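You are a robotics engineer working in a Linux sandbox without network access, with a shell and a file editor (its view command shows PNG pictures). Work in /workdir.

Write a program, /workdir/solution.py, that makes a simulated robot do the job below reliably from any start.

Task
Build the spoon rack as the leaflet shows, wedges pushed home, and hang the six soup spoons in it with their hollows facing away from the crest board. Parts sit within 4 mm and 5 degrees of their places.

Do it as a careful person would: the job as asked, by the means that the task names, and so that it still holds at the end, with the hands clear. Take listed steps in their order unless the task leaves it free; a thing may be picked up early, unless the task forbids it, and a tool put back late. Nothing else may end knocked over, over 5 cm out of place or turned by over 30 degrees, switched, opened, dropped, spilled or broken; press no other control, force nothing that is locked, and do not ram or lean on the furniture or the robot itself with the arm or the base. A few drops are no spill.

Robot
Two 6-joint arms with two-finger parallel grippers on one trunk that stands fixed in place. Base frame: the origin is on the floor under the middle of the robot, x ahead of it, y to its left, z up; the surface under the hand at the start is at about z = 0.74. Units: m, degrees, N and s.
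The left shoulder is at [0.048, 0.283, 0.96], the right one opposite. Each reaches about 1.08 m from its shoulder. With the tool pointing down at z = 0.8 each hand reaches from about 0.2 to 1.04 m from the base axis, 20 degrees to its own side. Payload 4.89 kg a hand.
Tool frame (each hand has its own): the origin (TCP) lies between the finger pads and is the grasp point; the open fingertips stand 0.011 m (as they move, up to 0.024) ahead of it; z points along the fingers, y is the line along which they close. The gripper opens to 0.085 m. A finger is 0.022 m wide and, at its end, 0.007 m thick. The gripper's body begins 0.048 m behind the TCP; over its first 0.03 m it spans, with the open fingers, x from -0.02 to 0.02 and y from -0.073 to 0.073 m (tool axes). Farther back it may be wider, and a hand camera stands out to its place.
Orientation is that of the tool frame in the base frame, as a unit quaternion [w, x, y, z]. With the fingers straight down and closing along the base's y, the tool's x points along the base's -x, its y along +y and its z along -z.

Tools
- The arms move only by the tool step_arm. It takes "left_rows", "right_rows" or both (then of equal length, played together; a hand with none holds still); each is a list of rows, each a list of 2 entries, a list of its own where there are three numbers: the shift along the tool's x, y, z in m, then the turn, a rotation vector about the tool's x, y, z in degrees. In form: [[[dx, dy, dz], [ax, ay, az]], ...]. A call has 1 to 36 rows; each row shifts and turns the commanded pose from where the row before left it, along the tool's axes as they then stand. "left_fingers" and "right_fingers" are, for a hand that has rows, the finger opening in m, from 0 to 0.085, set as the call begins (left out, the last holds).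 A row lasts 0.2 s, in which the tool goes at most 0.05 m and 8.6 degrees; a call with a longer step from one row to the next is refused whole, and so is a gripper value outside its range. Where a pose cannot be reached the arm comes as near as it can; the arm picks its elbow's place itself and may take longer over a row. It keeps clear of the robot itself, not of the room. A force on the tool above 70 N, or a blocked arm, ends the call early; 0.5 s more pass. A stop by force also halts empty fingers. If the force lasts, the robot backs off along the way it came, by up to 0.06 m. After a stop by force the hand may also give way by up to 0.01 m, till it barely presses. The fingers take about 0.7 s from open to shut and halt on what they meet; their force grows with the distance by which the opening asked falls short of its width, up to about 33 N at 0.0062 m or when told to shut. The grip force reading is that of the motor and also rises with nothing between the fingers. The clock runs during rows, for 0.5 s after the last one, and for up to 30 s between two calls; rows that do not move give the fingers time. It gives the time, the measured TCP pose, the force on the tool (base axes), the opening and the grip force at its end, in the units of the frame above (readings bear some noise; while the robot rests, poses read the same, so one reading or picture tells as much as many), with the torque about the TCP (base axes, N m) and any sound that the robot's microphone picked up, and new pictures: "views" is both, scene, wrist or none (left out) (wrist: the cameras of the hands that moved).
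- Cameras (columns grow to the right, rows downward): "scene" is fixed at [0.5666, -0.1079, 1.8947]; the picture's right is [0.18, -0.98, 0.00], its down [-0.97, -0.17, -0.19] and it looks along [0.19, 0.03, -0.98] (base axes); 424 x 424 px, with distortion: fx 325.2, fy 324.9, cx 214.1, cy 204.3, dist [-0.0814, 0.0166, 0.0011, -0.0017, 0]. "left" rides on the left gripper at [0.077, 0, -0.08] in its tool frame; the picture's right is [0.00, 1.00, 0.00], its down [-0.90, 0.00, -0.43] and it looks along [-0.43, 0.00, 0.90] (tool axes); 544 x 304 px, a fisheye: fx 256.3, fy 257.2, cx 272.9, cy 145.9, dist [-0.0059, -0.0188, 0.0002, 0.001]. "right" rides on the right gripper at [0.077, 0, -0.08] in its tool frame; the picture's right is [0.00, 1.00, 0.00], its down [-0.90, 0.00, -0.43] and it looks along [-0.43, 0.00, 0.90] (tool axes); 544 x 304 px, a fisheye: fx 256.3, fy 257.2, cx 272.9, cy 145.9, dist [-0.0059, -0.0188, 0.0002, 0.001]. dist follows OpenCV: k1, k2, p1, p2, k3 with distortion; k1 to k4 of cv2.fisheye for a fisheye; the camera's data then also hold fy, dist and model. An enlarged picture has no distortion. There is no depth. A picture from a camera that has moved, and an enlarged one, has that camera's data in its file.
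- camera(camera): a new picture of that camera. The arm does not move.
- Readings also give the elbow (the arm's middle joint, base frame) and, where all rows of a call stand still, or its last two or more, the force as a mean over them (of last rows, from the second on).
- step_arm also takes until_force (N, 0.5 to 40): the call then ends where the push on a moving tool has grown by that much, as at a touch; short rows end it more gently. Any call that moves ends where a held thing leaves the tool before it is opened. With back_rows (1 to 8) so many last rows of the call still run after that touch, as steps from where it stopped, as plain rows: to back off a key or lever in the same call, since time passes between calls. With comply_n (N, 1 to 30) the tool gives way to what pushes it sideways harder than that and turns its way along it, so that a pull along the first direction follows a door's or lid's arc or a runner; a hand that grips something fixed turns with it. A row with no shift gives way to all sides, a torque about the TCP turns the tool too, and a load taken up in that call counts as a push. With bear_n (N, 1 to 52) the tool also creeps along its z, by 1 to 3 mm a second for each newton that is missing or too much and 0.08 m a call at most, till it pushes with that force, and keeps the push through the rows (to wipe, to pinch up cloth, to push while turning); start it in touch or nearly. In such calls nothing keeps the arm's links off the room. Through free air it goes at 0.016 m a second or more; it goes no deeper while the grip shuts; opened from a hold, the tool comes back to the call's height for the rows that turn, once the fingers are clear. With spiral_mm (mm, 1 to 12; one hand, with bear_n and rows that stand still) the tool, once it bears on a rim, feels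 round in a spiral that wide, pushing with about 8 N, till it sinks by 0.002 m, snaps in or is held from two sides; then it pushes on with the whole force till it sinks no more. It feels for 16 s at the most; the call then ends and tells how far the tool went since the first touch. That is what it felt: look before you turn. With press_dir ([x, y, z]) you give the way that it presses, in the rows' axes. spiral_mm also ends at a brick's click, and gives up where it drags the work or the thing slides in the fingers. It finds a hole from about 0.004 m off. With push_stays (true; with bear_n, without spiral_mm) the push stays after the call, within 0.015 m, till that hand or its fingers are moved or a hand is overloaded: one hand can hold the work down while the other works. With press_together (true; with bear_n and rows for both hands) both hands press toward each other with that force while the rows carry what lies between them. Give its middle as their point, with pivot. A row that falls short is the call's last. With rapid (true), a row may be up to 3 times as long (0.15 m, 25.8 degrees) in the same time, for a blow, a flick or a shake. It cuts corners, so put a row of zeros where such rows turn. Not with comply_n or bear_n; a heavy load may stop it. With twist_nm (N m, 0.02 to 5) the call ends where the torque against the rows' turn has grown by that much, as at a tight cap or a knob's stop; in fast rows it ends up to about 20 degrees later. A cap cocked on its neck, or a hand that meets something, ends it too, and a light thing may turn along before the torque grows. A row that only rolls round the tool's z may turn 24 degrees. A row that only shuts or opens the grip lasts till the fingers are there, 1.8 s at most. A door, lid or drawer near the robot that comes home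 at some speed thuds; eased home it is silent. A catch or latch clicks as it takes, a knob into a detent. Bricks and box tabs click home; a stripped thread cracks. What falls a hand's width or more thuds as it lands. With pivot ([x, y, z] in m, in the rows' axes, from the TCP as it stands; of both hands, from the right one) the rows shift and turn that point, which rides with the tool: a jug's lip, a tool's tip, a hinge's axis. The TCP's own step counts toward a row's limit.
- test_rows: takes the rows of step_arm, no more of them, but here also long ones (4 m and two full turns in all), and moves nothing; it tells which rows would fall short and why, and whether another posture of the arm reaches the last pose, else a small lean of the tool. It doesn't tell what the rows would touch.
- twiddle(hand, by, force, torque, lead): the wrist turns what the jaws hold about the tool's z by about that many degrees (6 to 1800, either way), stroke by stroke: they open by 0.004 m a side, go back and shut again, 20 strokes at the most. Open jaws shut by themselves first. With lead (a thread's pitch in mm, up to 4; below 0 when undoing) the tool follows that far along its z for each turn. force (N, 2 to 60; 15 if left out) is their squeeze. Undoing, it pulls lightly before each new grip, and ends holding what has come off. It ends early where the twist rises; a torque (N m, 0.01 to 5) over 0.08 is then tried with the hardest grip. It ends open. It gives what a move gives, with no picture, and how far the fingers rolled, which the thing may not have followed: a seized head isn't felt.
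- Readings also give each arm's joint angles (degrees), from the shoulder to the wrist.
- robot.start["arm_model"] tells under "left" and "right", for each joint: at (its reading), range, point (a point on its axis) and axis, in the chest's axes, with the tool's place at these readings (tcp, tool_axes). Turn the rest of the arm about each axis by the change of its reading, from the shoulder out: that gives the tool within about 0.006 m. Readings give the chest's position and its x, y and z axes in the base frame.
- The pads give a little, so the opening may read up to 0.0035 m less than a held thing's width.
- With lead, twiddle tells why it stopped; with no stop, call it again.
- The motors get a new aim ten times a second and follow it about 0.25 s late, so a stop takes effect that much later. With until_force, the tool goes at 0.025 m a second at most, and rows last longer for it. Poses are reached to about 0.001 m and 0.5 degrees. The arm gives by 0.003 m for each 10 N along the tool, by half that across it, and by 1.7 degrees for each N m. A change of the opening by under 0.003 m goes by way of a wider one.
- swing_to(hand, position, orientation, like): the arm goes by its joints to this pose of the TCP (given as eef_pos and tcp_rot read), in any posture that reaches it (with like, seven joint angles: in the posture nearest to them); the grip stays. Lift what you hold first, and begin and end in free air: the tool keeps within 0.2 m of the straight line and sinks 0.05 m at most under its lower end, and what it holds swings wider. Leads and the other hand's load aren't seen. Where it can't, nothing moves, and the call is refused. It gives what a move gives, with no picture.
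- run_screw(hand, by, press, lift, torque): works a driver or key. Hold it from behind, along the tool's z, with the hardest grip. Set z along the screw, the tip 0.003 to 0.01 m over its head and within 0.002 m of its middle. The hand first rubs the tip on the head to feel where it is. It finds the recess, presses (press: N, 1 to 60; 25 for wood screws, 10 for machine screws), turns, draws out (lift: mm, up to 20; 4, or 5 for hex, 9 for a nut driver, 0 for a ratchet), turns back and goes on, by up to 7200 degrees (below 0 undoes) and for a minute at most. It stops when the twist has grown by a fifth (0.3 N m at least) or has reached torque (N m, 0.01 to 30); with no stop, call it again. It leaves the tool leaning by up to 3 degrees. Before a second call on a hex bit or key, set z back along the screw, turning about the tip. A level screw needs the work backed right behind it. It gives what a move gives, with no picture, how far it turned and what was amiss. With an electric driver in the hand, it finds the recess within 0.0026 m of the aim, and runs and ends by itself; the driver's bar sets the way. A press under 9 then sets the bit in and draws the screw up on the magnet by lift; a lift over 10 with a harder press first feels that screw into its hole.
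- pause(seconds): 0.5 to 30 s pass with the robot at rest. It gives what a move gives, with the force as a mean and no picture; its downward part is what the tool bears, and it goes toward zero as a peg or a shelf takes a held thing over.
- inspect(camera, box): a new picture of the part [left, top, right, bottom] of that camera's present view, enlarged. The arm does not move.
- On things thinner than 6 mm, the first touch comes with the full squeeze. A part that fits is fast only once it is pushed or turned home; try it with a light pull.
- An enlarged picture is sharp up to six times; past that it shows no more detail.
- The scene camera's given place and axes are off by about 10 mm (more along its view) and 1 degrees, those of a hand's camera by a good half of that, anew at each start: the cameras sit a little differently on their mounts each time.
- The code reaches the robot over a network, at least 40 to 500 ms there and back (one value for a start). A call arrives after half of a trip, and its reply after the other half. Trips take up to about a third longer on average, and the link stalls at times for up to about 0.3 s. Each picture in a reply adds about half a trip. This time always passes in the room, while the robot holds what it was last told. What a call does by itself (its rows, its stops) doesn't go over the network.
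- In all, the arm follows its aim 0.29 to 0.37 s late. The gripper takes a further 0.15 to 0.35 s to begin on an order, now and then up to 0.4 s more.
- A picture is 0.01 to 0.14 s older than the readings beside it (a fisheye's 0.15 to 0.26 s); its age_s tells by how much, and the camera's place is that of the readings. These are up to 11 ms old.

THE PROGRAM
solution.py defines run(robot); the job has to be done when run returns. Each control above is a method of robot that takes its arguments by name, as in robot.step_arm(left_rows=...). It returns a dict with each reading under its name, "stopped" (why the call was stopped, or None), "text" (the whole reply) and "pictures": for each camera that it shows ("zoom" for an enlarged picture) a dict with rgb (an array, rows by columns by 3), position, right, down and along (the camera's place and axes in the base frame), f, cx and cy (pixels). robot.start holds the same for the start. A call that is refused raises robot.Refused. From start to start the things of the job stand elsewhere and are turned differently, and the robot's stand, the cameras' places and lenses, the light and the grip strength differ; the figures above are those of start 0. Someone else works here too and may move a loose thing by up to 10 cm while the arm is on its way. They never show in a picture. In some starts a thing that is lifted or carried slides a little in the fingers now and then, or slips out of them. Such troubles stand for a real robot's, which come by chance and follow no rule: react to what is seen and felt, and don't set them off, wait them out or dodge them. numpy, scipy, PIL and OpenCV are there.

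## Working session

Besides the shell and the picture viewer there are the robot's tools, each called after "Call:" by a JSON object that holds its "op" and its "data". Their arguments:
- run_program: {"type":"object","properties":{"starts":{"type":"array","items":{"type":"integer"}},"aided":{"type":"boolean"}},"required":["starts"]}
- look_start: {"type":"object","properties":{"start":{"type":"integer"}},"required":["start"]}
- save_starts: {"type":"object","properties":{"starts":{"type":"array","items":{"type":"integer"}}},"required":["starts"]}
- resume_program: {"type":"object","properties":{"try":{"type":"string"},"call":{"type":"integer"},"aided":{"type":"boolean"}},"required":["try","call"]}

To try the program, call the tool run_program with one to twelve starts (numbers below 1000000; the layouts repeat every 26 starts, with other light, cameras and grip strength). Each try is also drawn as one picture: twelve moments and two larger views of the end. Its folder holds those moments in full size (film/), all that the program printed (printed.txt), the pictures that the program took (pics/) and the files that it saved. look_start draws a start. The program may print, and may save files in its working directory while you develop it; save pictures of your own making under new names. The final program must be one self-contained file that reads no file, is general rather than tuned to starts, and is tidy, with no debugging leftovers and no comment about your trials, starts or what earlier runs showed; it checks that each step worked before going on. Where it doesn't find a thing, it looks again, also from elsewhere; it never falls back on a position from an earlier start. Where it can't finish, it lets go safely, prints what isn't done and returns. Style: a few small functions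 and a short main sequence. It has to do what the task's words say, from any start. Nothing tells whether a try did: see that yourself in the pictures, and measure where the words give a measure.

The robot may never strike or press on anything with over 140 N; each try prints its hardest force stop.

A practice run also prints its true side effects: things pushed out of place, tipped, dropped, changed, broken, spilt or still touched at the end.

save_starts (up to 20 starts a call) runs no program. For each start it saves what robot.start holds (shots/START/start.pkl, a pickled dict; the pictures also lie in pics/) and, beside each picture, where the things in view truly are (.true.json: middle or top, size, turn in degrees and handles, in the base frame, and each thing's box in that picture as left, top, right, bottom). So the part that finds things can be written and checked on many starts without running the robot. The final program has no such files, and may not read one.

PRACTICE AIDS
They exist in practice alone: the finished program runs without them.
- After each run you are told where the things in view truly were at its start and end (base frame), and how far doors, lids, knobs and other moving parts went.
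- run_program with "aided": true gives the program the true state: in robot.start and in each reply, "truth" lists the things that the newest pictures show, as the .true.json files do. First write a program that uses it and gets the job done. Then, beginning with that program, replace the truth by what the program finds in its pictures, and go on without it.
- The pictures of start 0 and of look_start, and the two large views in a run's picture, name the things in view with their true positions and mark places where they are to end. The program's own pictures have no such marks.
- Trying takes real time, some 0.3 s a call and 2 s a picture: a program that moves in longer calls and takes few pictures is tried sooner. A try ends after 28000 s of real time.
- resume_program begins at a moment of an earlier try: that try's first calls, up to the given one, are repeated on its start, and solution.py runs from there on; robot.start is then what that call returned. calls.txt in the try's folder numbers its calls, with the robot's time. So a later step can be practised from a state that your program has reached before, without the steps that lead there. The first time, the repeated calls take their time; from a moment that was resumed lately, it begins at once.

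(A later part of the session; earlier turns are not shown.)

Call:
{"op": "run_program", "data": {"starts": [5,1,0], "aided": true}}

```text
start 5: the program ran to its end; ended at 579 s after 184 calls; force stops 0; side effects: none; picture: runs/015_start5/film.png
truly, at the start (base frame, m): rack foot middle [0.866, -0.054, 0.751], turned 89.0 degrees; rack side middle [0.906, 0.123, 0.852], turned -91.0 degrees; rack side middle [0.907, 0.203, 0.852], turned -91.0 degrees; rack shelf middle [0.649, 0.002, 0.76], turned 99.0 degrees; wedge middle [0.697, 0.313, 0.746], turned -93.0 degrees; wedge middle [0.847, 0.463, 0.746], turned -180.0 degrees; rack shelf middle [0.741, -0.042, 0.76], turned -92.0 degrees; wedge middle [0.754, 0.168, 0.746], turned 46.0 degrees; wedge middle [0.697, 0.395, 0.746], turned 144.0 degrees; crest board middle [0.906, 0.283, 0.791], turned -1.0 degrees; short cherry soup spoon middle [0.858, -0.282, 0.758], turned -120.0 degrees; short cherry soup spoon middle [0.967, -0.407, 0.746], turned 87.0 degrees; short cherry soup spoon middle [0.841, -0.482, 0.758], turned 87.0 degrees; long ash soup spoon middle [0.694, -0.254, 0.76], turned 4.0 degrees; long ash soup spoon middle [0.699, -0.332, 0.76], turned 4.0 degrees; long ash soup spoon middle [0.675, -0.479, 0.75], turned 80.0 degrees
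truly, at the end (base frame, m): rack foot middle [0.866, -0.054, 0.751], turned 89.0 degrees; rack side middle [0.87, 0.046, 0.847], turned -91.0 degrees; rack side middle [0.865, -0.154, 0.847], turned -91.0 degrees; rack shelf middle [0.826, -0.052, 0.856], turned -91.0 degrees; wedge middle [0.697, 0.313, 0.746], turned -93.0 degrees; wedge middle [0.847, 0.463, 0.746], turned -180.0 degrees; rack shelf middle [0.741, -0.042, 0.76], turned -92.0 degrees; wedge middle [0.754, 0.168, 0.746], turned 46.0 degrees; wedge middle [0.697, 0.395, 0.746], turned 144.0 degrees; crest board middle [0.906, 0.283, 0.791], turned -1.0 degrees; short cherry soup spoon middle [0.858, -0.282, 0.758], turned -120.0 degrees; short cherry soup spoon middle [0.967, -0.407, 0.746], turned 87.0 degrees; short cherry soup spoon middle [0.841, -0.482, 0.758], turned 87.0 degrees; long ash soup spoon middle [0.694, -0.254, 0.76], turned 4.0 degrees; long ash soup spoon middle [0.699, -0.332, 0.76], turned 4.0 degrees; long ash soup spoon middle [0.675, -0.479, 0.75], turned 80.0 degrees
trouble: the shelf slipped out of the right hand
trouble: no grip brings the upper shelf to its place
trouble: no grip brings the upper shelf to its place
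trouble: no grip brings the upper shelf to its place
trouble: no grip brings the upper shelf to its place
trouble: no grip brings the upper shelf to its place
ENDED Trouble('giving up')

start 1: the program ran to its end; ended at 124 s after 37 calls; force stops 0; side effects: none; picture: runs/015_start1/film.png
truly, at the start (base frame, m): rack foot middle [0.622, 0.591, 0.751], turned -33.0 degrees; rack side middle [0.416, 0.767, 0.852], turned -39.0 degrees; rack side middle [0.353, 0.817, 0.852], turned -39.0 degrees; rack shelf middle [0.456, 0.44, 0.76], turned -44.0 degrees; wedge middle [0.349, 0.588, 0.746], turned -111.0 degrees; wedge middle [0.677, 0.856, 0.746], turned 167.0 degrees; rack shelf middle [0.508, 0.495, 0.76], turned -44.0 degrees; wedge middle [0.545, 0.933, 0.746], turned 140.0 degrees; wedge middle [0.159, 0.813, 0.746], turned 68.0 degrees; crest board middle [0.29, 0.865, 0.791], turned 51.0 degrees; short cherry soup spoon middle [0.779, 0.479, 0.76], turned 45.0 degrees; short cherry soup spoon middle [0.834, 0.424, 0.76], turned 45.0 degrees; short cherry soup spoon middle [0.92, 0.305, 0.75], turned 119.0 degrees; long ash soup spoon middle [0.666, 0.342, 0.76], turned 48.0 degrees; long ash soup spoon middle [0.724, 0.29, 0.76], turned 48.0 degrees; long ash soup spoon middle [0.839, 0.231, 0.755], turned -65.0 degrees
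truly, at the end (base frame, m): rack foot middle [0.622, 0.591, 0.751], turned -33.0 degrees; rack side middle [0.416, 0.767, 0.852], turned -39.0 degrees; rack side middle [0.353, 0.817, 0.852], turned -39.0 degrees; rack shelf middle [0.456, 0.44, 0.76], turned -44.0 degrees; wedge middle [0.349, 0.588, 0.746], turned -111.0 degrees; wedge middle [0.677, 0.856, 0.746], turned 167.0 degrees; rack shelf middle [0.508, 0.495, 0.76], turned -44.0 degrees; wedge middle [0.545, 0.933, 0.746], turned 140.0 degrees; wedge middle [0.159, 0.813, 0.746], turned 68.0 degrees; crest board middle [0.29, 0.865, 0.791], turned 51.0 degrees; short cherry soup spoon middle [0.779, 0.479, 0.76], turned 45.0 degrees; short cherry soup spoon middle [0.834, 0.424, 0.76], turned 45.0 degrees; short cherry soup spoon middle [0.92, 0.305, 0.75], turned 119.0 degrees; long ash soup spoon middle [0.666, 0.342, 0.76], turned 48.0 degrees; long ash soup spoon middle [0.724, 0.29, 0.76], turned 48.0 degrees; long ash soup spoon middle [0.839, 0.231, 0.755], turned -65.0 degrees
trouble: no free way for the right arm
trouble: no free way for the right arm
trouble: no free way for the right arm
trouble: no free way for the right arm
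trouble: no free way for the right arm
ENDED Trouble('giving up')

start 0: the program ran to its end; ended at 1972 s after 675 calls; force stops 0; side effects: none; picture: runs/015_start0/film.png
truly, at the start (base frame, m): rack foot middle [0.9, 0.027, 0.751], turned 84.0 degrees; rack side middle [0.892, 0.226, 0.852], turned -95.0 degrees; rack side middle [0.9, 0.305, 0.852], turned -95.0 degrees; rack shelf middle [0.69, 0.043, 0.759], turned -96.0 degrees; wedge middle [0.78, 0.232, 0.746], turned -34.0 degrees; wedge middle [0.687, 0.412, 0.746], turned 174.0 degrees; rack shelf middle [0.755, -0.026, 0.76], turned -92.0 degrees; wedge middle [0.715, 0.268, 0.746], turned 50.0 degrees; wedge middle [0.78, 0.316, 0.746], turned 70.0 degrees; crest board middle [0.906, 0.385, 0.791], turned -5.0 degrees; short cherry soup spoon middle [0.908, -0.23, 0.76], turned 0.0 degrees; short cherry soup spoon middle [0.953, -0.329, 0.76], turned -80.0 degrees; short cherry soup spoon middle [0.922, -0.501, 0.746], turned 159.0 degrees; long ash soup spoon middle [0.739, -0.223, 0.76], turned -3.0 degrees; long ash soup spoon middle [0.735, -0.301, 0.76], turned -3.0 degrees; long ash soup spoon middle [0.731, -0.445, 0.75], turned 64.0 degrees
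truly, at the end (base frame, m): rack foot middle [0.878, 0.05, 0.751], turned 95.0 degrees; rack side middle [0.871, 0.149, 0.847], turned -85.0 degrees; rack side middle [0.89, -0.05, 0.847], turned -85.0 degrees; rack shelf middle [0.893, 0.051, 0.906], turned 95.0 degrees; wedge middle [0.883, 0.161, 0.918], turned 95.0 degrees; wedge middle [0.828, 0.155, 0.868], turned 93.0 degrees; rack shelf middle [0.839, 0.046, 0.856], turned -85.0 degrees; wedge middle [0.849, -0.061, 0.868], turned -84.0 degrees; wedge middle [0.903, -0.057, 0.918], turned -84.0 degrees; crest board middle [0.934, 0.055, 0.956], turned -85.0 degrees; short cherry soup spoon middle [0.843, -0.009, 0.86], turned -177.0 degrees; short cherry soup spoon middle [0.838, 0.046, 0.86], turned -160.0 degrees; short cherry soup spoon middle [0.902, -0.445, 0.746], turned -20.0 degrees; long ash soup spoon middle [0.892, 0.051, 0.906], turned -9.0 degrees; long ash soup spoon middle [0.887, 0.105, 0.907], turned 8.0 degrees; long ash soup spoon middle [0.898, -0.004, 0.906], turned -7.0 degrees
trouble: a long spoon could not be brought within reach
trouble: the long ash spoon is not where it was
trouble: the short cherry spoon slipped out of the right hand
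trouble: the short cherry spoon has been moved
trouble: the fingers did not get hold of the short cherry spoon
trouble: the fingers did not get hold of the short cherry spoon
trouble: the short cherry spoon slipped out of the right hand
trouble: the fingers did not get hold of the short cherry spoon
ENDED Trouble('giving up')
```

```bash
cd /workdir; cat tmp/o1.txt; ls runs/015_start0 | head -20; grep -E "^==|TRUE rack|!!| - grasp" runs/015_start0/log.txt | cut -c1-420
```

```text
2 sim899 cpu159 loR4> weR3> foR0> siR0 siL0 shR0 shR0 weR1 weL2 weR0 weL1 crL1 loR0 loR0 loL0 shR1 shR2> shL0 shR5> shL0
15 sim976 cpu174 shR5> foL1> foR0> siL0 siL0 shL0 shL0 weL4> weR1 weL1 weL3> weR1 [a wedge was not found] crL0 loR0 loR0 loR3> loL0 shL0 shR3> shL0 shR8> shL0
3 sim786 cpu70 shR3> siL0 siL0 shL0 shR0 weR1 weL1 weR0 [no grip brings a wedge to its place] crL1 loR0 loR1 loR8> loL0 shR0 shL0 shR5> shL0
6 sim1059 cpu169 [the short cherry spoon cannot be moved aside] siL2 [no grip brings a side to its place] shL3 shL0 weL1 weL4> weR2 weL0 weL2> weR0 crL0 loR30> loL30> loL30> loL30> [a long spoon could not be brought within reach] loL30> loL30> loL30> loL30> [a long spoon could not be brought within reach] loL30> loL30> loL30> loL30> [a long spoon could not be brought within reach] shR30> shL27> shL28> shL28> [a short spoon could not be brought within reach] shL29> shL28> shL29> shL28> [a short spoon could not be brought within reach] shR32> [no free way for the right arm]
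calls.txt
film
film.png
log.pkl
log.txt
pics
printed.txt
room.pkl
solution.py
== place_foot  #38 cpu63
 - grasp foot right w20 at[-115    0   -4] lean8 tw0 cam[0. 1.] cost 0.0 to [876.4  47.4  96.2] #42 cpu81
== fill 0 a side #59 cpu90
 - grasp side left w10 at[  0   2 112] lean20 tw0 cam[ 0. -1.] cost 0.2 to seat #64 cpu92
  TRUE rack: si[100.6   2.2  85. ] y0 t0
== fill 1 a side #80 cpu94
 - grasp side left w10 at[  0  14 119] lean0 tw0 cam[ 0. -1.] cost 0.0 to seat #84 cpu96
  TRUE rack: si[-99.2   1.7  85. ] y0 t0 si[100.7   3.2  85. ] y0 t0
== fill 2 the lower shelf #101 cpu98
 - grasp shelf left w44 at[ 0  0 -3] lean10 tw0 cam[-1.  0.] cost 0.0 to seat #105 cpu99
  TRUE rack: si[-99.2   1.7  85. ] y0 t0 si[100.7   3.2  85. ] y0 t0 sh[ -0.5 -40.1  94. ] y0 t0
== fill 3 the upper shelf #121 cpu101
 - grasp shelf left w44 at[-20   0  -1] lean20 tw0 cam[-1.  0.] cost 0.3 to seat #125 cpu102
  TRUE rack: si[-99.2   1.7  85. ] y0 t0 si[100.7   3.2  85. ] y0 t0 sh[ -0.8  14.1 144. ] y-180 t0 sh[  0.5 -40.2  94. ] y0 t0
== review  #141 cpu105
== fill 4 a wedge #157 cpu124
 - grasp wedge left w13 at[-20   0  -4] lean0 tw0 cam[-1.  0.] cost 2.8 to [711.1 157.5 -26.2] #161 cpu137
 - grasp wedge right w13 at[-12   0   5] lean50 tw0 cam[-1.  0.] cost 0.8 to seat #177 cpu140
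  TRUE rack: si[-99.2   1.7  85. ] y0 t0 si[100.7   3.2  85. ] y0 t0 sh[  0.2  14.  144. ] y-180 t0 sh[  0.5 -40.2  94. ] y0 t0 we[108.1 -38.6 106. ] y0 t0
== fill 5 a wedge #194 cpu142
 - grasp wedge left w13 at[-12   0   5] lean50 tw0 cam[-1.  0.] cost 0.8 to seat #199 cpu144
  TRUE rack: si[-99.2   1.7  85. ] y0 t0 si[100.7   3.2  85. ] y0 t0 sh[  0.2  14.  144. ] y-180 t0 we[-109.   -40.7  106. ] y178 t0 sh[  0.5 -40.2  94. ] y0 t0 we[108.1 -38.6 106. ] y0 t0
== fill 6 a wedge #215 cpu147
 - grasp wedge left w13 at[-20   0  -4] lean0 tw0 cam[-1.  0.] cost 2.5 to [711.1 157.5 -26.2] #219 cpu167
 - grasp wedge right w13 at[-15   0   4] lean40 tw0 cam[-1.  0.] cost 0.5 to seat #236 cpu170
  TRUE rack: si[-99.2   1.7  85. ] y0 t0 si[100.7   3.2  85. ] y0 t0 sh[  0.2  14.  144. ] y-180 t0 we[-109.   -40.7  106. ] y178 t0 sh[  0.5 -40.2  94. ] y0 t0 we[108.1 -38.6 106. ] y0 t0 we[108.7  14.6 156. ] y0 t0
== fill 7 a wedge #253 cpu173
 - grasp wedge left w10 at[12  0 -4] lean0 tw0 cam[ 1. -0.] cost 3.0 to [702.8 373.4 -76.6] #258 cpu193
 - grasp wedge left w13 at[-20   0  -2] lean10 tw0 cam[-1.  0.] cost 0.0 to seat #275 cpu195
  TRUE rack: si[-99.2   1.7  85. ] y0 t0 si[100.7   3.2  85. ] y0 t0 sh[  0.2  14.  144. ] y-180 t0 we[-110.2   13.7  156. ] y-180 t0 we[-109.   -40.7  106. ] y178 t0 sh[  0.5 -40.2  94. ] y0 t0 we[108.1 -38.6 106. ] y0 t0 we[108.7  14.6 156. ] y0 t0
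== fill 8 the crest board #293 cpu197
 - grasp crest board left w8 at[-10   0  59] lean50 tw0 cam[-1.  0.] cost 0.9 to seat #297 cpu198
  TRUE rack: si[-99.2   1.7  85. ] y0 t0 si[100.7   3.2  85. ] y0 t0 sh[  0.2  14.  144. ] y-180 t0 we[-109.2   13.6  156. ] y-180 t0 we[-109.   -40.7  106. ] y178 t0 sh[  0.5 -40.2  94. ] y0 t0 we[109.  -38.7 106. ] y0 t0 we[108.7  14.6 156. ] y0 t0 bo[ -0.1  56.2 194. ] y0 t0
== fill 9 a long spoon #314 cpu200
 - grasp long ash spoon right w25 at[46  0 -4] lean0 tw0 cam[ 1. -0.] cost 0.0 to seat #319 cpu202
  TRUE rack: si[-99.2   1.7  85. ] y0 t0 si[100.7   3.2  85. ] y0 t0 sh[  0.3  15.  144. ] y-180 t0 we[-109.1   14.6  156. ] y-180 t0 we[-109.   -40.7  106. ] y178 t0 sh[  0.5 -40.2  94. ] y0 t0 we[109.  -38.7 106. ] y0 t0 we[108.8  15.6 156. ] y0 t0 bo[ -0.1  56.2 194. ] y0 t0 sp[  0.2  14.  144. ] y80 t89
== fill 10 a long spoon #336 cpu204
 - grasp long ash spoon right w25 at[51  0  3] lean40 tw0 cam[ 1. -0.] cost 0.5 to seat #340 cpu205
  TRUE rack: si[-99.2   1.7  85. ] y0 t0 si[100.7   3.2  85. ] y0 t0 sh[  0.2  14.  144. ] y-180 t0 we[-109.1   14.6  156. ] y-180 t0 we[-109.   -40.7  106. ] y178 t0 sh[  0.5 -40.2  94. ] y0 t0 we[109.  -38.7 106. ] y0 t0 we[108.8  15.6 156. ] y0 t0 bo[ -0.1  56.2 194. ] y0 t0 sp[  0.2  14.  144. ] y77 t89 sp[ 55.5  14.2 144. ] y66 t85
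== fill 11 a long spoon #368 cpu208
 - grasp long ash spoon right w25 at[46  0 -3] lean10 tw0 cam[ 1. -0.] cost 2.5 to [700.3 210.3  78.5] #372 cpu216
 - grasp long ash spoon left w25 at[51  0  3] lean40 tw0 cam[ 1. -0.] cost 3.0 to [1031.1  287.6  -44.6] #388 cpu221
 - grasp long ash spoon left w25 at[51  0  3] lean40 tw0 cam[ 1. -0.] cost 3.0 to [702.8 373.4 -76.6] #405 cpu228
 - grasp long ash spoon left w25 at[51  0  3] lean40 tw0 cam[ 1. -0.] cost 3.0 to [1031.1  287.6  -44.6] #420 cpu232
!! TROUBLE a long spoon could not be brought within reach
== review  #432 cpu233
== fill 11 a long spoon #448 cpu251
!! TROUBLE the long ash spoon is not where it was
== review  #452 cpu252
== fill 11 a long spoon #468 cpu267
 - grasp long ash spoon left w25 at[51  0  3] lean40 tw0 cam[ 1. -0.] cost 0.7 to seat #472 cpu268
  TRUE rack: si[-99.2   1.7  85. ] y0 t0 si[100.7   3.2  85. ] y0 t0 sh[  0.3  15.  144. ] y-180 t0 we[-110.1   14.7  156. ] y-180 t0 we[-109.   -40.7  106. ] y178 t0 sh[  0.5 -40.2  94. ] y0 t0 we[109.  -38.7 106. ] y0 t0 we[108.8  15.6 156. ] y1 t0 bo[ -0.1  56.2 194. ] y0 t0 sp[  0.2  14.  144. ] y76 t89 sp[-54.   13.8 144. ] y93 t82 sp[ 55.5  15.2 144. ] y72 t85
== fill 12 a short spoon #489 cpu270
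 - grasp short cherry spoon right w21 at[44  0 -2] lean12 tw25 cam[1. 0.] cost 4.1 to [ 760.6  284.4 -128.3] #494 cpu277
!! TROUBLE the short cherry spoon slipped out of the right hand
== review  #501 cpu278
== fill 12 a short spoon #516 cpu291
 - grasp short cherry spoon left w23 at[38  0 -3] lean10 tw0 cam[ 1. -0.] cost 0.0 to seat #520 cpu293
  TRUE rack: si[-99.2   1.7  85. ] y0 t0 si[100.7   3.2  85. ] y0 t0 sh[  0.3  15.  144. ] y-180 t0 we[-110.1   14.7  156. ] y-180 t0 we[-109.   -40.7  106. ] y178 t0 sh[  0.6 -39.2  94. ] y0 t0 we[108.1 -38.6 106. ] y0 t0 we[108.8  15.6 156. ] y1 t0 bo[ -0.1  56.2 194. ] y0 t0 sp[  0.5 -40.2  98. ] y-72 t100 sp[  0.2  14.  144. ] y76 t89 sp[-54.   13.8 145. ] y93 t82 sp[ 55.5  15.2 144. ] y76 t85
== fill 13 a short spoon #540 cpu296
 - grasp short cherry spoon right w23 at[38  0 -3] lean10 tw0 cam[ 1. -0.] cost 2.4 to seat #545 cpu297
  TRUE rack: si[-99.2   1.7  85. ] y0 t0 si[100.7   3.2  85. ] y0 t0 sh[  0.3  15.  144. ] y-180 t0 we[-110.1   14.7  156. ] y-180 t0 we[-109.   -40.7  106. ] y178 t0 sh[  0.6 -39.2  94. ] y0 t0 we[108.1 -38.6 106. ] y1 t0 we[108.8  15.6 156. ] y1 t0 bo[ -0.1  56.2 194. ] y0 t0 sp[ 55.7 -40.   98. ] y-92 t101 sp[  0.5 -40.2  98. ] y-75 t100 sp[  0.2  14.  144. ] y76 t89 sp[-54.   13.8 145. ] y93 t82 sp[ 55.5  15.2 14
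== fill 14 a short spoon #564 cpu301
 - grasp short cherry spoon right w21 at[49  0  2] lean36 tw25 cam[-1.  0.] cost 4.9 to [719.7 260.4 100.8] #568 cpu311
!! TROUBLE the short cherry spoon has been moved
== review  #570 cpu311
== fill 14 a short spoon #584 cpu324
 - grasp short cherry spoon right w41 at[4 0 2] lean36 tw25 cam[-1.  0.] cost 4.9 to [723.1 332.9  54.6] #588 cpu336
!! TROUBLE the fingers did not get hold of the short cherry spoon
== review  #596 cpu337
== fill 14 a short spoon #610 cpu351
 - grasp short cherry spoon right w41 at[4 0 2] lean36 tw0 cam[-1.  0.] cost 4.2 to [723.1 332.9  54.6] #614 cpu363
!! TROUBLE the fingers did not get hold of the short cherry spoon
== review  #621 cpu363
== fill 14 a short spoon #637 cpu375
 - grasp short cherry spoon right w23 at[43  0  3] lean40 tw0 cam[-1.  0.] cost 1.6 to seat #642 cpu382
!! TROUBLE the short cherry spoon slipped out of the right hand
== review  #651 cpu383
== fill 14 a short spoon #666 cpu394
 - grasp short cherry spoon right w21 at[43  0  0] lean24 tw25 cam[1. 0.] cost 4.8 to [ 760.6  284.4 -128.3] #671 cpu404
!! TROUBLE the fingers did not get hold of the short cherry spoon
!! ENDED Traceback (most recent call last):
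```

View /workdir/runs/015_start0/film.png

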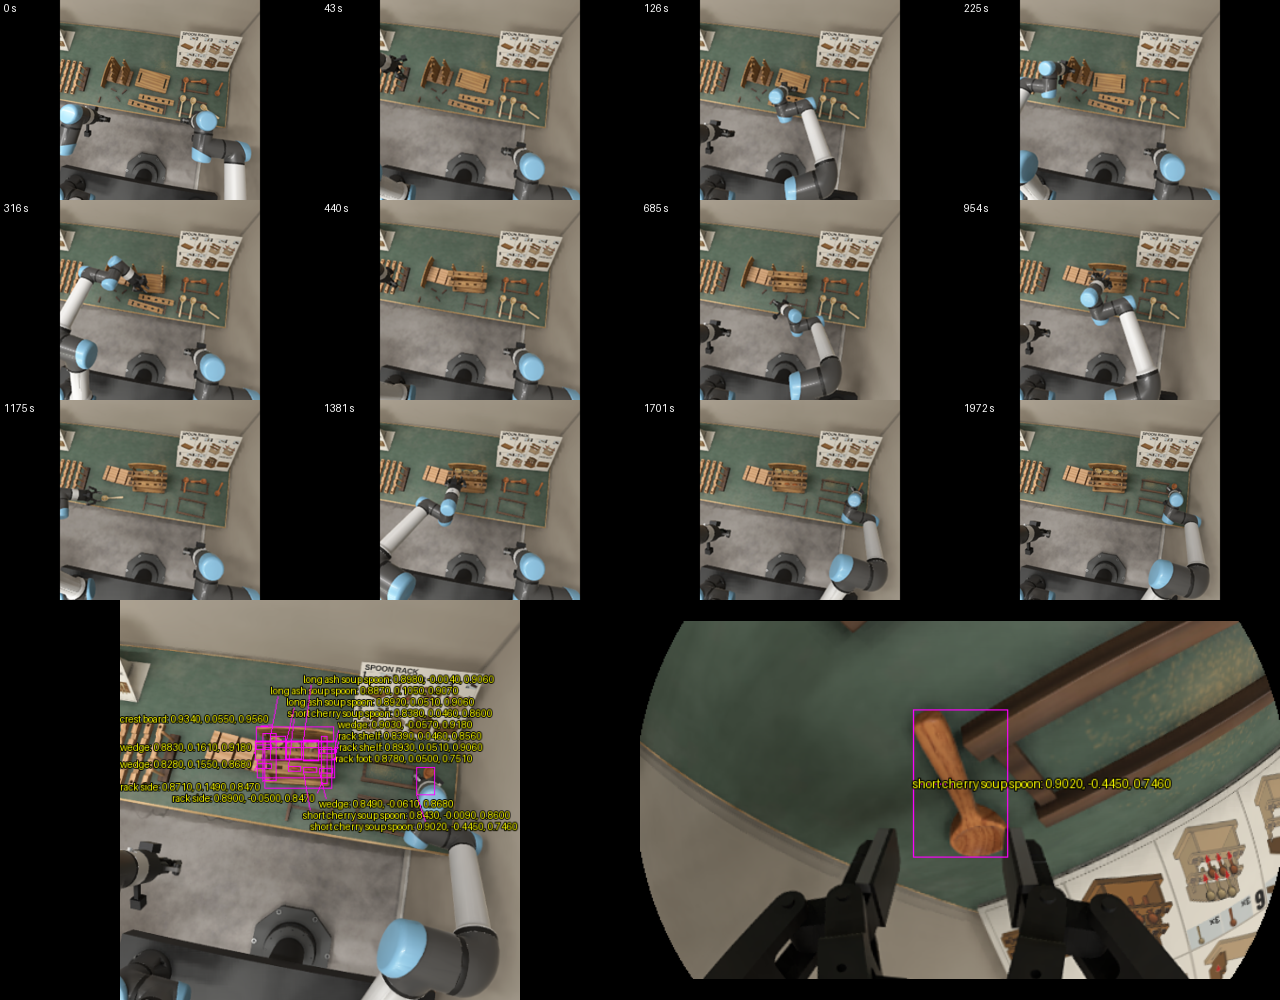

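```bash
cd /workdir
sed -n '/== fill 12/,/== fill 13/p' runs/015_start0/log.txt | grep -v "TRUE rack" | awk '/== review/{r=1} /== fill/{r=0} !r' | cut -c1-210; sed -n '/== fill 14/,$p' runs/015_start0/log.txt | awk '/== review/{r=1} /== fill/{r=0} !r' | grep -vE "n[0-9]{2} " | cut -c1-210 | head -90
```

```text
== fill 12 a short spoon #489 cpu270
 - locate short cherry spoon [ 952.7 -329.5  761.8] #489 cpu270
     l #490 t1394 n16   at [ 471.3  286.  1115.1] err [-0.2  0.  -1.7] 0.3 F [0.5 0.4 0.9] w35.2  
     r #491 t1398 n16   at [ 940.7 -337.6  857.2] err [-0.9  1.3 -0.4] 0.4 F [ 1.2  0.3 -0.3] w47.1  
     r #493 t1404 n19   at [ 936.9 -346.3  855.3] err [-0.5 -0.5 -0.8] 0.3 F [-0.3 -0.1 -0.2] w47.1  
   fit short cherry spoon [140, 141] sup 0.63 seen 259 [ 0.7 -0.3 -1.1  4.4  0.8  0.3] TRUE-belief [ 0.1 -0.1 -0.6] yaw -0.4 tilt 0/6
   fit short cherry spoon [140, 141] sup 0.63 seen 259 [  0.5  -0.8  -0.8 -20.6   0.8   0.1] TRUE-belief [ 0.   0.  -0.7] yaw -0.4 tilt 0/8
   fit short cherry spoon [140, 141] sup 0.60 seen 262 [-0.2  0.6 -1.5 18.1 -1.4 -0.4] TRUE-belief [ 0.   0.8 -0.1] yaw -0.1 tilt 0/10
 - grasp short cherry spoon right w21 at[44  0 -2] lean12 tw25 cam[1. 0.] cost 4.1 to [ 760.6  284.4 -128.3] #494 cpu277
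     r #495 t1416 n16 open 46.4  at [ 949.3 -309.3  818.9] err [ 0.9 -0.8 -0.7] 0.2 F [-0.3  0.7  0.2] w47.1  
   fit short cherry spoon [142] sup 0.69 seen 119 [-0.4 -0.3  0.1 -0.3 -0.6  0.2] TRUE-belief [-0.3  0.2 -0.7] yaw -0.6 tilt 0/6
   fit short cherry spoon [140, 141, 142] sup 0.65 seen 377 [-0.   0.1  0.7 -1.4 -1.1  0.1] TRUE-belief [ 0.1 -0.1 -1.3] yaw -0.4 tilt 0/4
     r #497 t1419 n3   at [ 948.7 -315.9  795.3] err [-0.1 -0.2  0.1] 0.3 F [-0.7  0.6  0.3] w47.1  
     r #498 t1421 n5  {'until_force': 5} at [ 949.5 -318.5  781.1] err [-0.4  0.4 -0.6] 0.3 F [-0.1  0.   0.2] w47.1  
     r #499 t1423 n1 open 0.0  at [ 949.4 -318.3  781.1] err [-0.5  0.6 -0.6] 0.3 F [ 1.   0.3 -0.3] w18.8  
     r #500 t1425 n6   at [ 949.4 -318.4  815.6] err [-0.5  0.5 -0.1] 0.3 F [-0.2 -0.9  0.4] w18.8  
 - put_down  #500 cpu277
     r #501 t1431 n29   at [699.3 225.9 992.5] err [0. 0. 0.] 0.0 F [ 0.5 -0.4  0.7] w0.0 stopped in row 26 (right hand): the held thing left the tool; the comm 
!! TROUBLE the short cherry spoon slipped out of the right hand
== fill 12 a short spoon #516 cpu291
 - locate short cherry spoon [715.5 227.  754.8] #516 cpu292
     l #517 t1484 n7   at [733.8 237.8 848.8] err [ 0.3 -1.6 -0.4] 0.3 F [ 0.  -0.7 -1.1] w35.2  
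     l #519 t1488 n9   at [718.5 199.2 846.2] err [ 1.4  1.5 -1. ] 0.4 F [0.3 0.  0.8] w35.2  
   fit short cherry spoon [150, 151] sup 0.44 seen 239 [-0.7  2.  -8.2  4.3  6.1  4.3] TRUE-belief [ 0.3 -1.  -0.5] yaw -0.3 tilt 0/5
   fit short cherry spoon [150, 151] sup 0.50 seen 240 [ -0.9  -2.   -8.8 -13.3   5.5   2.1] TRUE-belief [ 0.1 -0.7 -0.1] yaw 0.2 tilt 0/15
   fit short cherry spoon [150, 151] sup 0.51 seen 241 [-0.7  6.6 -6.4 22.9  4.7  5.2] TRUE-belief [ 0.3 -0.2 -0.1] yaw 0.5 tilt 0/6
 - grasp short cherry spoon left w23 at[38  0 -3] lean10 tw0 cam[ 1. -0.] cost 0.0 to seat #520 cpu293
     l #521 t1492 n5 open 39.0  at [725.3 219.9 809.4] err [ 0.   0.8 -0.1] 0.3 F [-0.5  0.1 -0.4] w39.3  
   fit short cherry spoon [152] sup 0.60 seen 134 [ 0.4 -0.8 -0.1  0.1 -0.   0.2] TRUE-belief [ 0.7 -1.  -0.1] yaw 0.3 tilt 0/6
   fit short cherry spoon [150, 151, 152] sup 0.53 seen 375 [ 0.3 -0.6 -0.2  2.2  0.2  0.2] TRUE-belief [ 0.6 -0.8  0.1] yaw 0.4 tilt 0/4
     l #523 t1495 n3   at [721.8 222.2 784.8] err [ 0.2 -0.7  1.1] 0.2 F [-0.4  0.3 -0.6] w39.3  
     l #524 t1496 n1   at [721.2 223.1 783.9] err [-0.3 -0.6  0.9] 0.4 F [ 0.7 -0.1  0.4] w39.3  
     l #525 t1498 n5  {'until_force': 5} at [719.8 223.8 768.9] err [-0.1 -0.5 -0.2] 0.4 F [-0.3  0.4 -0.8] w39.3  
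     l #526 t1500 n1 open 0.0  at [719.9 223.8 768.9] err [ 0.  -0.5 -0.2] 0.4 F [ 0.3 -1.   0. ] w23.2  
     l #527 t1502 n6   at [719.3 224.6 802.7] err [-0.6  0.3 -0.4] 0.4 F [ 1.1 -0.3 -0.2] w23.2  
 - insert  #527 cpu294
     l #528 t1509 n27   at [818.   41.7 958.9] err [-0.3 -1.8  0.2] 0.5 F [ 0.3 -0.5 -0.7] w23.2  
   fit short cherry spoon [153] sup 0.71 seen 99 [-0.9  0.1  1.6 -0.4  2.   0.3] TRUE-belief [ 1.  -0.1  0.5] yaw 17.8 tilt 87/88
   fit foot+ [153] sup 0.36 seen 1153 [-0.9  0.6 -0.   0.   0.  -0.1] TRUE-belief [-0.6 -1.1 -0.4] yaw -0.4 tilt 0/0
     l #530 t1512 n3   at [818.2  45.4 934.3] err [ 0.8  0.1 -0.4] 0.1 F [-0.3 -1.   0.3] w23.2  
     l #531 t1513 n1   at [816.3  44.7 934.2] err [-0.4  0.1 -1. ] 0.3 F [ 0.5 -0.1 -0.2] w23.2  
     l #532 t1514 n1   at [816.3  44.8 934.1] err [-0.9  0.4 -1.6] 0.4 F [ 0.3  0.1 -0.1] w23.2  
     l #533 t1515 n1   at [817.3  44.  935. ] err [-0.4 -0.2 -1.2] 0.4 F [-0.4 -0.4  0.8] w23.2  
     l #534 t1516 n1   at [817.2  44.  934.8] err [-0.4 -0.5 -1.4] 0.2 F [ 0.7 -0.1  0.7] w23.2  
     l #535 t1522 n26  {'until_force': 3} at [817.7  44.6 885.3] err [ 0.  -0.1  0.1] 0.2 F [ 0.4  0.3 -0.8] w23.2  
     l #536 t1524 n1 open 33.0  at [817.8  44.6 885.2] err [ 0.1 -0.1  0. ] 0.2 F [0.3 0.2 0. ] w32.9  
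     l #537 t1526 n4   at [779.   40.5 891. ] err [ 0.8 -0.6  0.4] 0.2 F [ 0.8  0.1 -0.1] w32.9  
 - verify  #537 cpu295
     l #539 t1533 n27   at [775.1  25.8 989.5] err [1.3 0.8 0.2] 0.3 F [-0.1  0.5 -0.4] w32.9  
   fit foot+ [154, 155] sup 0.50 seen 3063 [ 0.6  0.4 -0.   0.  -0.   0.2] TRUE-belief [-1.  -0.5 -0.4] yaw -0.6 tilt 0/0
   fit short cherry spoon [154, 155] sup 0.46 seen 175 [  0.3  -2.6 -14.7   3.2   1.6   1.7] TRUE-belief [-0.5 -0.9 -4.5] yaw -12.5 tilt 100/93
== fill 13 a short spoon #540 cpu296
== fill 14 a short spoon #564 cpu301
 - locate short cherry spoon [ 921.4 -500.   751.1] #564 cpu306
   fit short cherry spoon [162, 163] sup 0.62 seen 208 [ 0.8 -1.  -2.1 -5.1  1.2  0.1] TRUE-belief [ 0.3  0.2 -2.9] yaw -0.7 tilt 0/7
   fit short cherry spoon [162, 163] sup 0.52 seen 210 [ 1.1 -1.4  0.1 -5.9  2.9 -0.9] TRUE-belief [ 0.1  0.6 -4.4] yaw -1.0 tilt 0/23
   fit short cherry spoon [162, 163] sup 0.63 seen 208 [ 0.2 -0.9 -0.7 -0.2  1.3  1.3] TRUE-belief [ 0.8  0.2 -4.8] yaw -1.1 tilt 0/29
   fit short cherry spoon [164] sup 0.19 seen 119 [0.6 0.9 0.4 0.1 0.2 0.8] TRUE-belief [-0.1 -0.5 -4.8] yaw -1.7 tilt 0/29
!! TROUBLE the short cherry spoon has been moved
== fill 14 a short spoon #584 cpu324
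 - locate short cherry spoon [ 921.2 -500.1  749.6] #584 cpu329
   fit short cherry spoon [172, 173] sup 0.58 seen 260 [ 1.5 -0.2 -1.6  2.6 -0.2  0.1] TRUE-belief [-0.5 -0.2 -2. ] yaw -0.6 tilt 0/4
   fit short cherry spoon [172, 173] sup 0.63 seen 260 [  1.3  -0.6  -0.8 -22.1  -0.2   0.3] TRUE-belief [-0.3 -0.3 -2.5] yaw -0.7 tilt 0/7
   fit short cherry spoon [172, 173] sup 0.59 seen 261 [ 1.   1.  -2.  23.2 -1.4 -0.3] TRUE-belief [-0.  -0.5 -1.3] yaw -0.6 tilt 0/5
     r #589 t1696 n9 open 68.4  at [ 863.7 -471.   807.2] err [ 0.4 -0.8  0.3] 0.2 F [ 0.1  0.5 -1. ] w69.2  
   fit short cherry spoon [174] sup 0.65 seen 100 [ 0.2  0.3  0.7 -0.6  0.   0.3] TRUE-belief [-0.6 -0.4 -3.2] yaw -0.9 tilt 0/6
   fit short cherry spoon [172, 173, 174] sup 0.59 seen 360 [ 0.1  0.2  0.3 -1.   0.2 -0. ] TRUE-belief [-0.4 -0.4 -2.8] yaw -0.7 tilt 0/6
     r #591 t1699 n3   at [ 873.1 -477.1  785.1] err [-0.7  0.7  0.4] 0.2 F [-1.1 -1.1  0.4] w69.2  
     r #592 t1700 n1   at [ 874.4 -477.6  785.3] err [-0.1  0.9  0.8] 0.4 F [-0.2  0.2  0.5] w69.2  
     r #593 t1702 n5  {'until_force': 5} at [ 879.5 -483.   772.8] err [-0.4  0.2  0.3] 0.3 F [0.5 0.7 0. ] w69.2  
     r #594 t1705 n1 open 0.0  at [ 880.3 -483.2  778.2] err [0.4 0.  5.7] 0.6 F [0.3 0.  7.7] w6.9  
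     r #595 t1708 n1 open 68.4  at [ 880.8 -482.8  780.5] err [0.9 0.4 8. ] 1.0 F [ 0.1  0.2 -0.5] w69.0  
     r #596 t1710 n4   at [ 863.6 -470.1  806.2] err [-0.8 -0.4 -0.6] 0.3 F [0.1 0.9 0.8] w69.0  
!! TROUBLE the fingers did not get hold of the short cherry spoon
== fill 14 a short spoon #610 cpu351
 - locate short cherry spoon [ 938.1 -487.7  751. ] #610 cpu356
   fit short cherry spoon [182, 183] sup 0.61 seen 261 [ 2.  -0.5 -2.9  1.9 -0.   0.1] TRUE-belief [-0.7 -0.2 -1.9] yaw -0.4 tilt 0/3
   fit short cherry spoon [182, 183] sup 0.59 seen 260 [  1.5  -1.2  -1.3 -21.4   0.2   0.3] TRUE-belief [-0.3 -0.4 -3.1] yaw -0.7 tilt 0/7
   fit short cherry spoon [182, 183] sup 0.61 seen 261 [ 1.4  1.4 -3.9 23.  -0.7 -0.3] TRUE-belief [-0.  -0.3 -0.8] yaw -0.3 tilt 0/5
     r #615 t1786 n8 open 53.0  at [ 874.7 -460.7  802.6] err [-0.1  0.1 -0.8] 0.1 F [-1.3 -0.9  1.6] w52.7  
   fit short cherry spoon [184] sup 0.49 seen 88 [ 0.6  0.5  1.3  0.2  0.  -0.5] TRUE-belief [-0.9 -0.7 -2. ] yaw 0.2 tilt 0/5
   fit short cherry spoon [182, 183, 184] sup 0.62 seen 349 [ 0.7 -0.   0.6  3.2  1.1 -0. ] TRUE-belief [-0.7 -0.1 -1.3] yaw -0.2 tilt 0/4
     r #617 t1789 n3   at [ 887.9 -469.3  783.7] err [-0.5  0.6 -0.7] 0.3 F [ 0.5  0.5 -0.1] w52.7  
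     r #618 t1790 n5  {'until_force': 5} at [ 895.5 -471.9  772.2] err [ 0.1  0.9 -0.4] 0.3 F [ 0.5 -0.1 -0.4] w52.7  
     r #619 t1792 n1 open 0.0  at [ 894.4 -472.4  777.3] err [-1.   0.4  4.7] 0.3 F [-3.6 -2.   9.4] w10.8  
     r #620 t1795 n1 open 53.0  at [ 893.6 -472.3  779.2] err [-1.8  0.5  6.6] 0.7 F [ 0.5 -0.4 -0.3] w53.5  
     r #621 t1797 n4   at [ 875.3 -464.4  805.4] err [-0.1  0.1 -0.9] 0.1 F [ 1.4  0.2 -0.8] w53.5  
!! TROUBLE the fingers did not get hold of the short cherry spoon
== fill 14 a short spoon #637 cpu375
 - locate short cherry spoon [ 939.8 -486.7  751.1] #637 cpu381
     l #638 t1858 n7   at [ 470.1  286.7 1116.7] err [-1.4  0.7 -0.1] 0.2 F [0.2 0.2 0. ] w32.9  
   fit short cherry spoon [192, 193] sup 0.61 seen 265 [ 2.3  0.  -3.1  3.7 -0.6 -0.1] TRUE-belief [ 0.3 -0.5 -1.8] yaw 0.2 tilt 0/5
   fit short cherry spoon [192, 193] sup 0.55 seen 262 [ 2.2 -1.3 -2.  -8.1 -0.4  0.1] TRUE-belief [ 0.4 -0.3 -2.5] yaw 0.2 tilt 0/20
   fit short cherry spoon [192, 193] sup 0.65 seen 267 [ 2.3  2.4 -4.  17.7 -1.3 -0.8] TRUE-belief [ 0.3 -0.7 -0.3] yaw 0.5 tilt 0/11
   fit short cherry spoon [194] sup 0.44 seen 103 [ 0.3  0.2  0.9  0.4 -0.2 -0.2] TRUE-belief [-0.2 -0.9 -1.1] yaw 0.6 tilt 0/10
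   fit short cherry spoon [192, 193, 194] sup 0.59 seen 369 [0.1 0.  0.7 2.7 0.1 0.2] TRUE-belief [ 0.1 -0.8 -1. ] yaw 0.3 tilt 0/8
     r #645 t1877 n3   at [ 924.7 -476.1  780.3] err [-0.4 -0.4  0.3] 0.2 F [ 0.4 -0.4 -0.7] w39.4  
     r #646 t1879 n5  {'until_force': 5} at [ 931.  -481.2  769.3] err [-1.4 -0.8  0.2] 0.2 F [ 0.5  0.3 -0.5] w39.4  
     r #647 t1880 n1   at [ 932.5 -480.1  769.3] err [-1.6 -0.6 -0.5] 0.3 F [-0.1 -0.1  0.1] w39.4  
     r #648 t1881 n1 open 0.0  at [ 932.5 -479.9  769.2] err [-1.6 -0.4 -0.6] 0.3 F [0.5 0.9 0.2] w22.2  
     r #649 t1884 n6   at [ 932.4 -479.8  802.8] err [-1.7 -0.3 -1. ] 0.3 F [ 0.4 -0.1  0.7] w22.2  
 - insert  #649 cpu382
!! TROUBLE the short cherry spoon slipped out of the right hand
== fill 14 a short spoon #666 cpu394
 - locate short cherry spoon [ 898.4 -447.7  749.1] #666 cpu399
     l #667 t1940 n7   at [ 469.8  285.9 1117.9] err [-1.7 -0.1  1.1] 0.3 F [-0.3  0.1  0.4] w32.9  
   fit short cherry spoon [202, 203] sup 0.58 seen 232 [ 0.8  0.  -1.7 -3.7  3.6  0.2] TRUE-belief [ 0.3 -0.4 -1.4] yaw 0.8 tilt 0/5
   fit short cherry spoon [202, 203] sup 0.54 seen 235 [ -0.5  -1.2  -1.9 -10.1   0.8   0.3] TRUE-belief [-0.9 -0.4 -0.9] yaw 0.3 tilt 0/18
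   fit short cherry spoon [202, 203] sup 0.59 seen 232 [ 0.7  0.9 -1.4 23.3  3.2  0.9] TRUE-belief [ 0.3 -0.3 -1.5] yaw 0.9 tilt 0/6
   fit short cherry spoon [204] sup 0.57 seen 110 [-0.1  0.2  0.1  0.3 -0.4  0.1] TRUE-belief [ 0.3 -0.1 -1.5] yaw 0.8 tilt 0/5
   fit short cherry spoon [202, 203, 204] sup 0.56 seen 342 [ 0.  -0.   0.2  0.5 -0.2  0.1] TRUE-belief [ 0.3 -0.3 -1.6] yaw 0.9 tilt 0/5
     r #674 t1964 n3   at [ 879.8 -441.3  784.2] err [ 0.3 -0.   0.5] 0.2 F [0.  0.  0.3] w46.3  
     r #675 t1966 n5  {'until_force': 5} at [ 885.  -443.5  770.4] err [ 0.   0.3 -0.7] 0.2 F [ 0.5 -0.2 -0.4] w46.3  
     r #676 t1968 n1 open 0.0  at [ 885.2 -442.7  775.4] err [0.2 1.1 4.3] 0.1 F [-2.4  2.6  8.7] w0.1  
     r #677 t1970 n1 open 46.4  at [ 885.4 -442.6  775.3] err [0.4 1.2 4.2] 0.2 F [ 0.3 -0.2 -0.5] w45.9  
     r #678 t1972 n4   at [ 869.7 -436.4  807.2] err [0.5 0.1 0.1] 0.2 F [ 0.2 -0.8 -0.9] w45.9  
!! TROUBLE the fingers did not get hold of the short cherry spoon
!! ENDED Traceback (most recent call last):
  File "solution.py", line 1526, in run
    try: _run(robot)
         ~~~~^^^^^^^
  File "solution.py", line 1444, in run
    persist(room, fill, seat)
    ~~~~~~~^^^^^^^^^^^^^^^^^^
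  File "solution.py", line 1435, in persist
    raise Trouble("giving up")
<run_path>.Trouble: giving up

end cpu407
```

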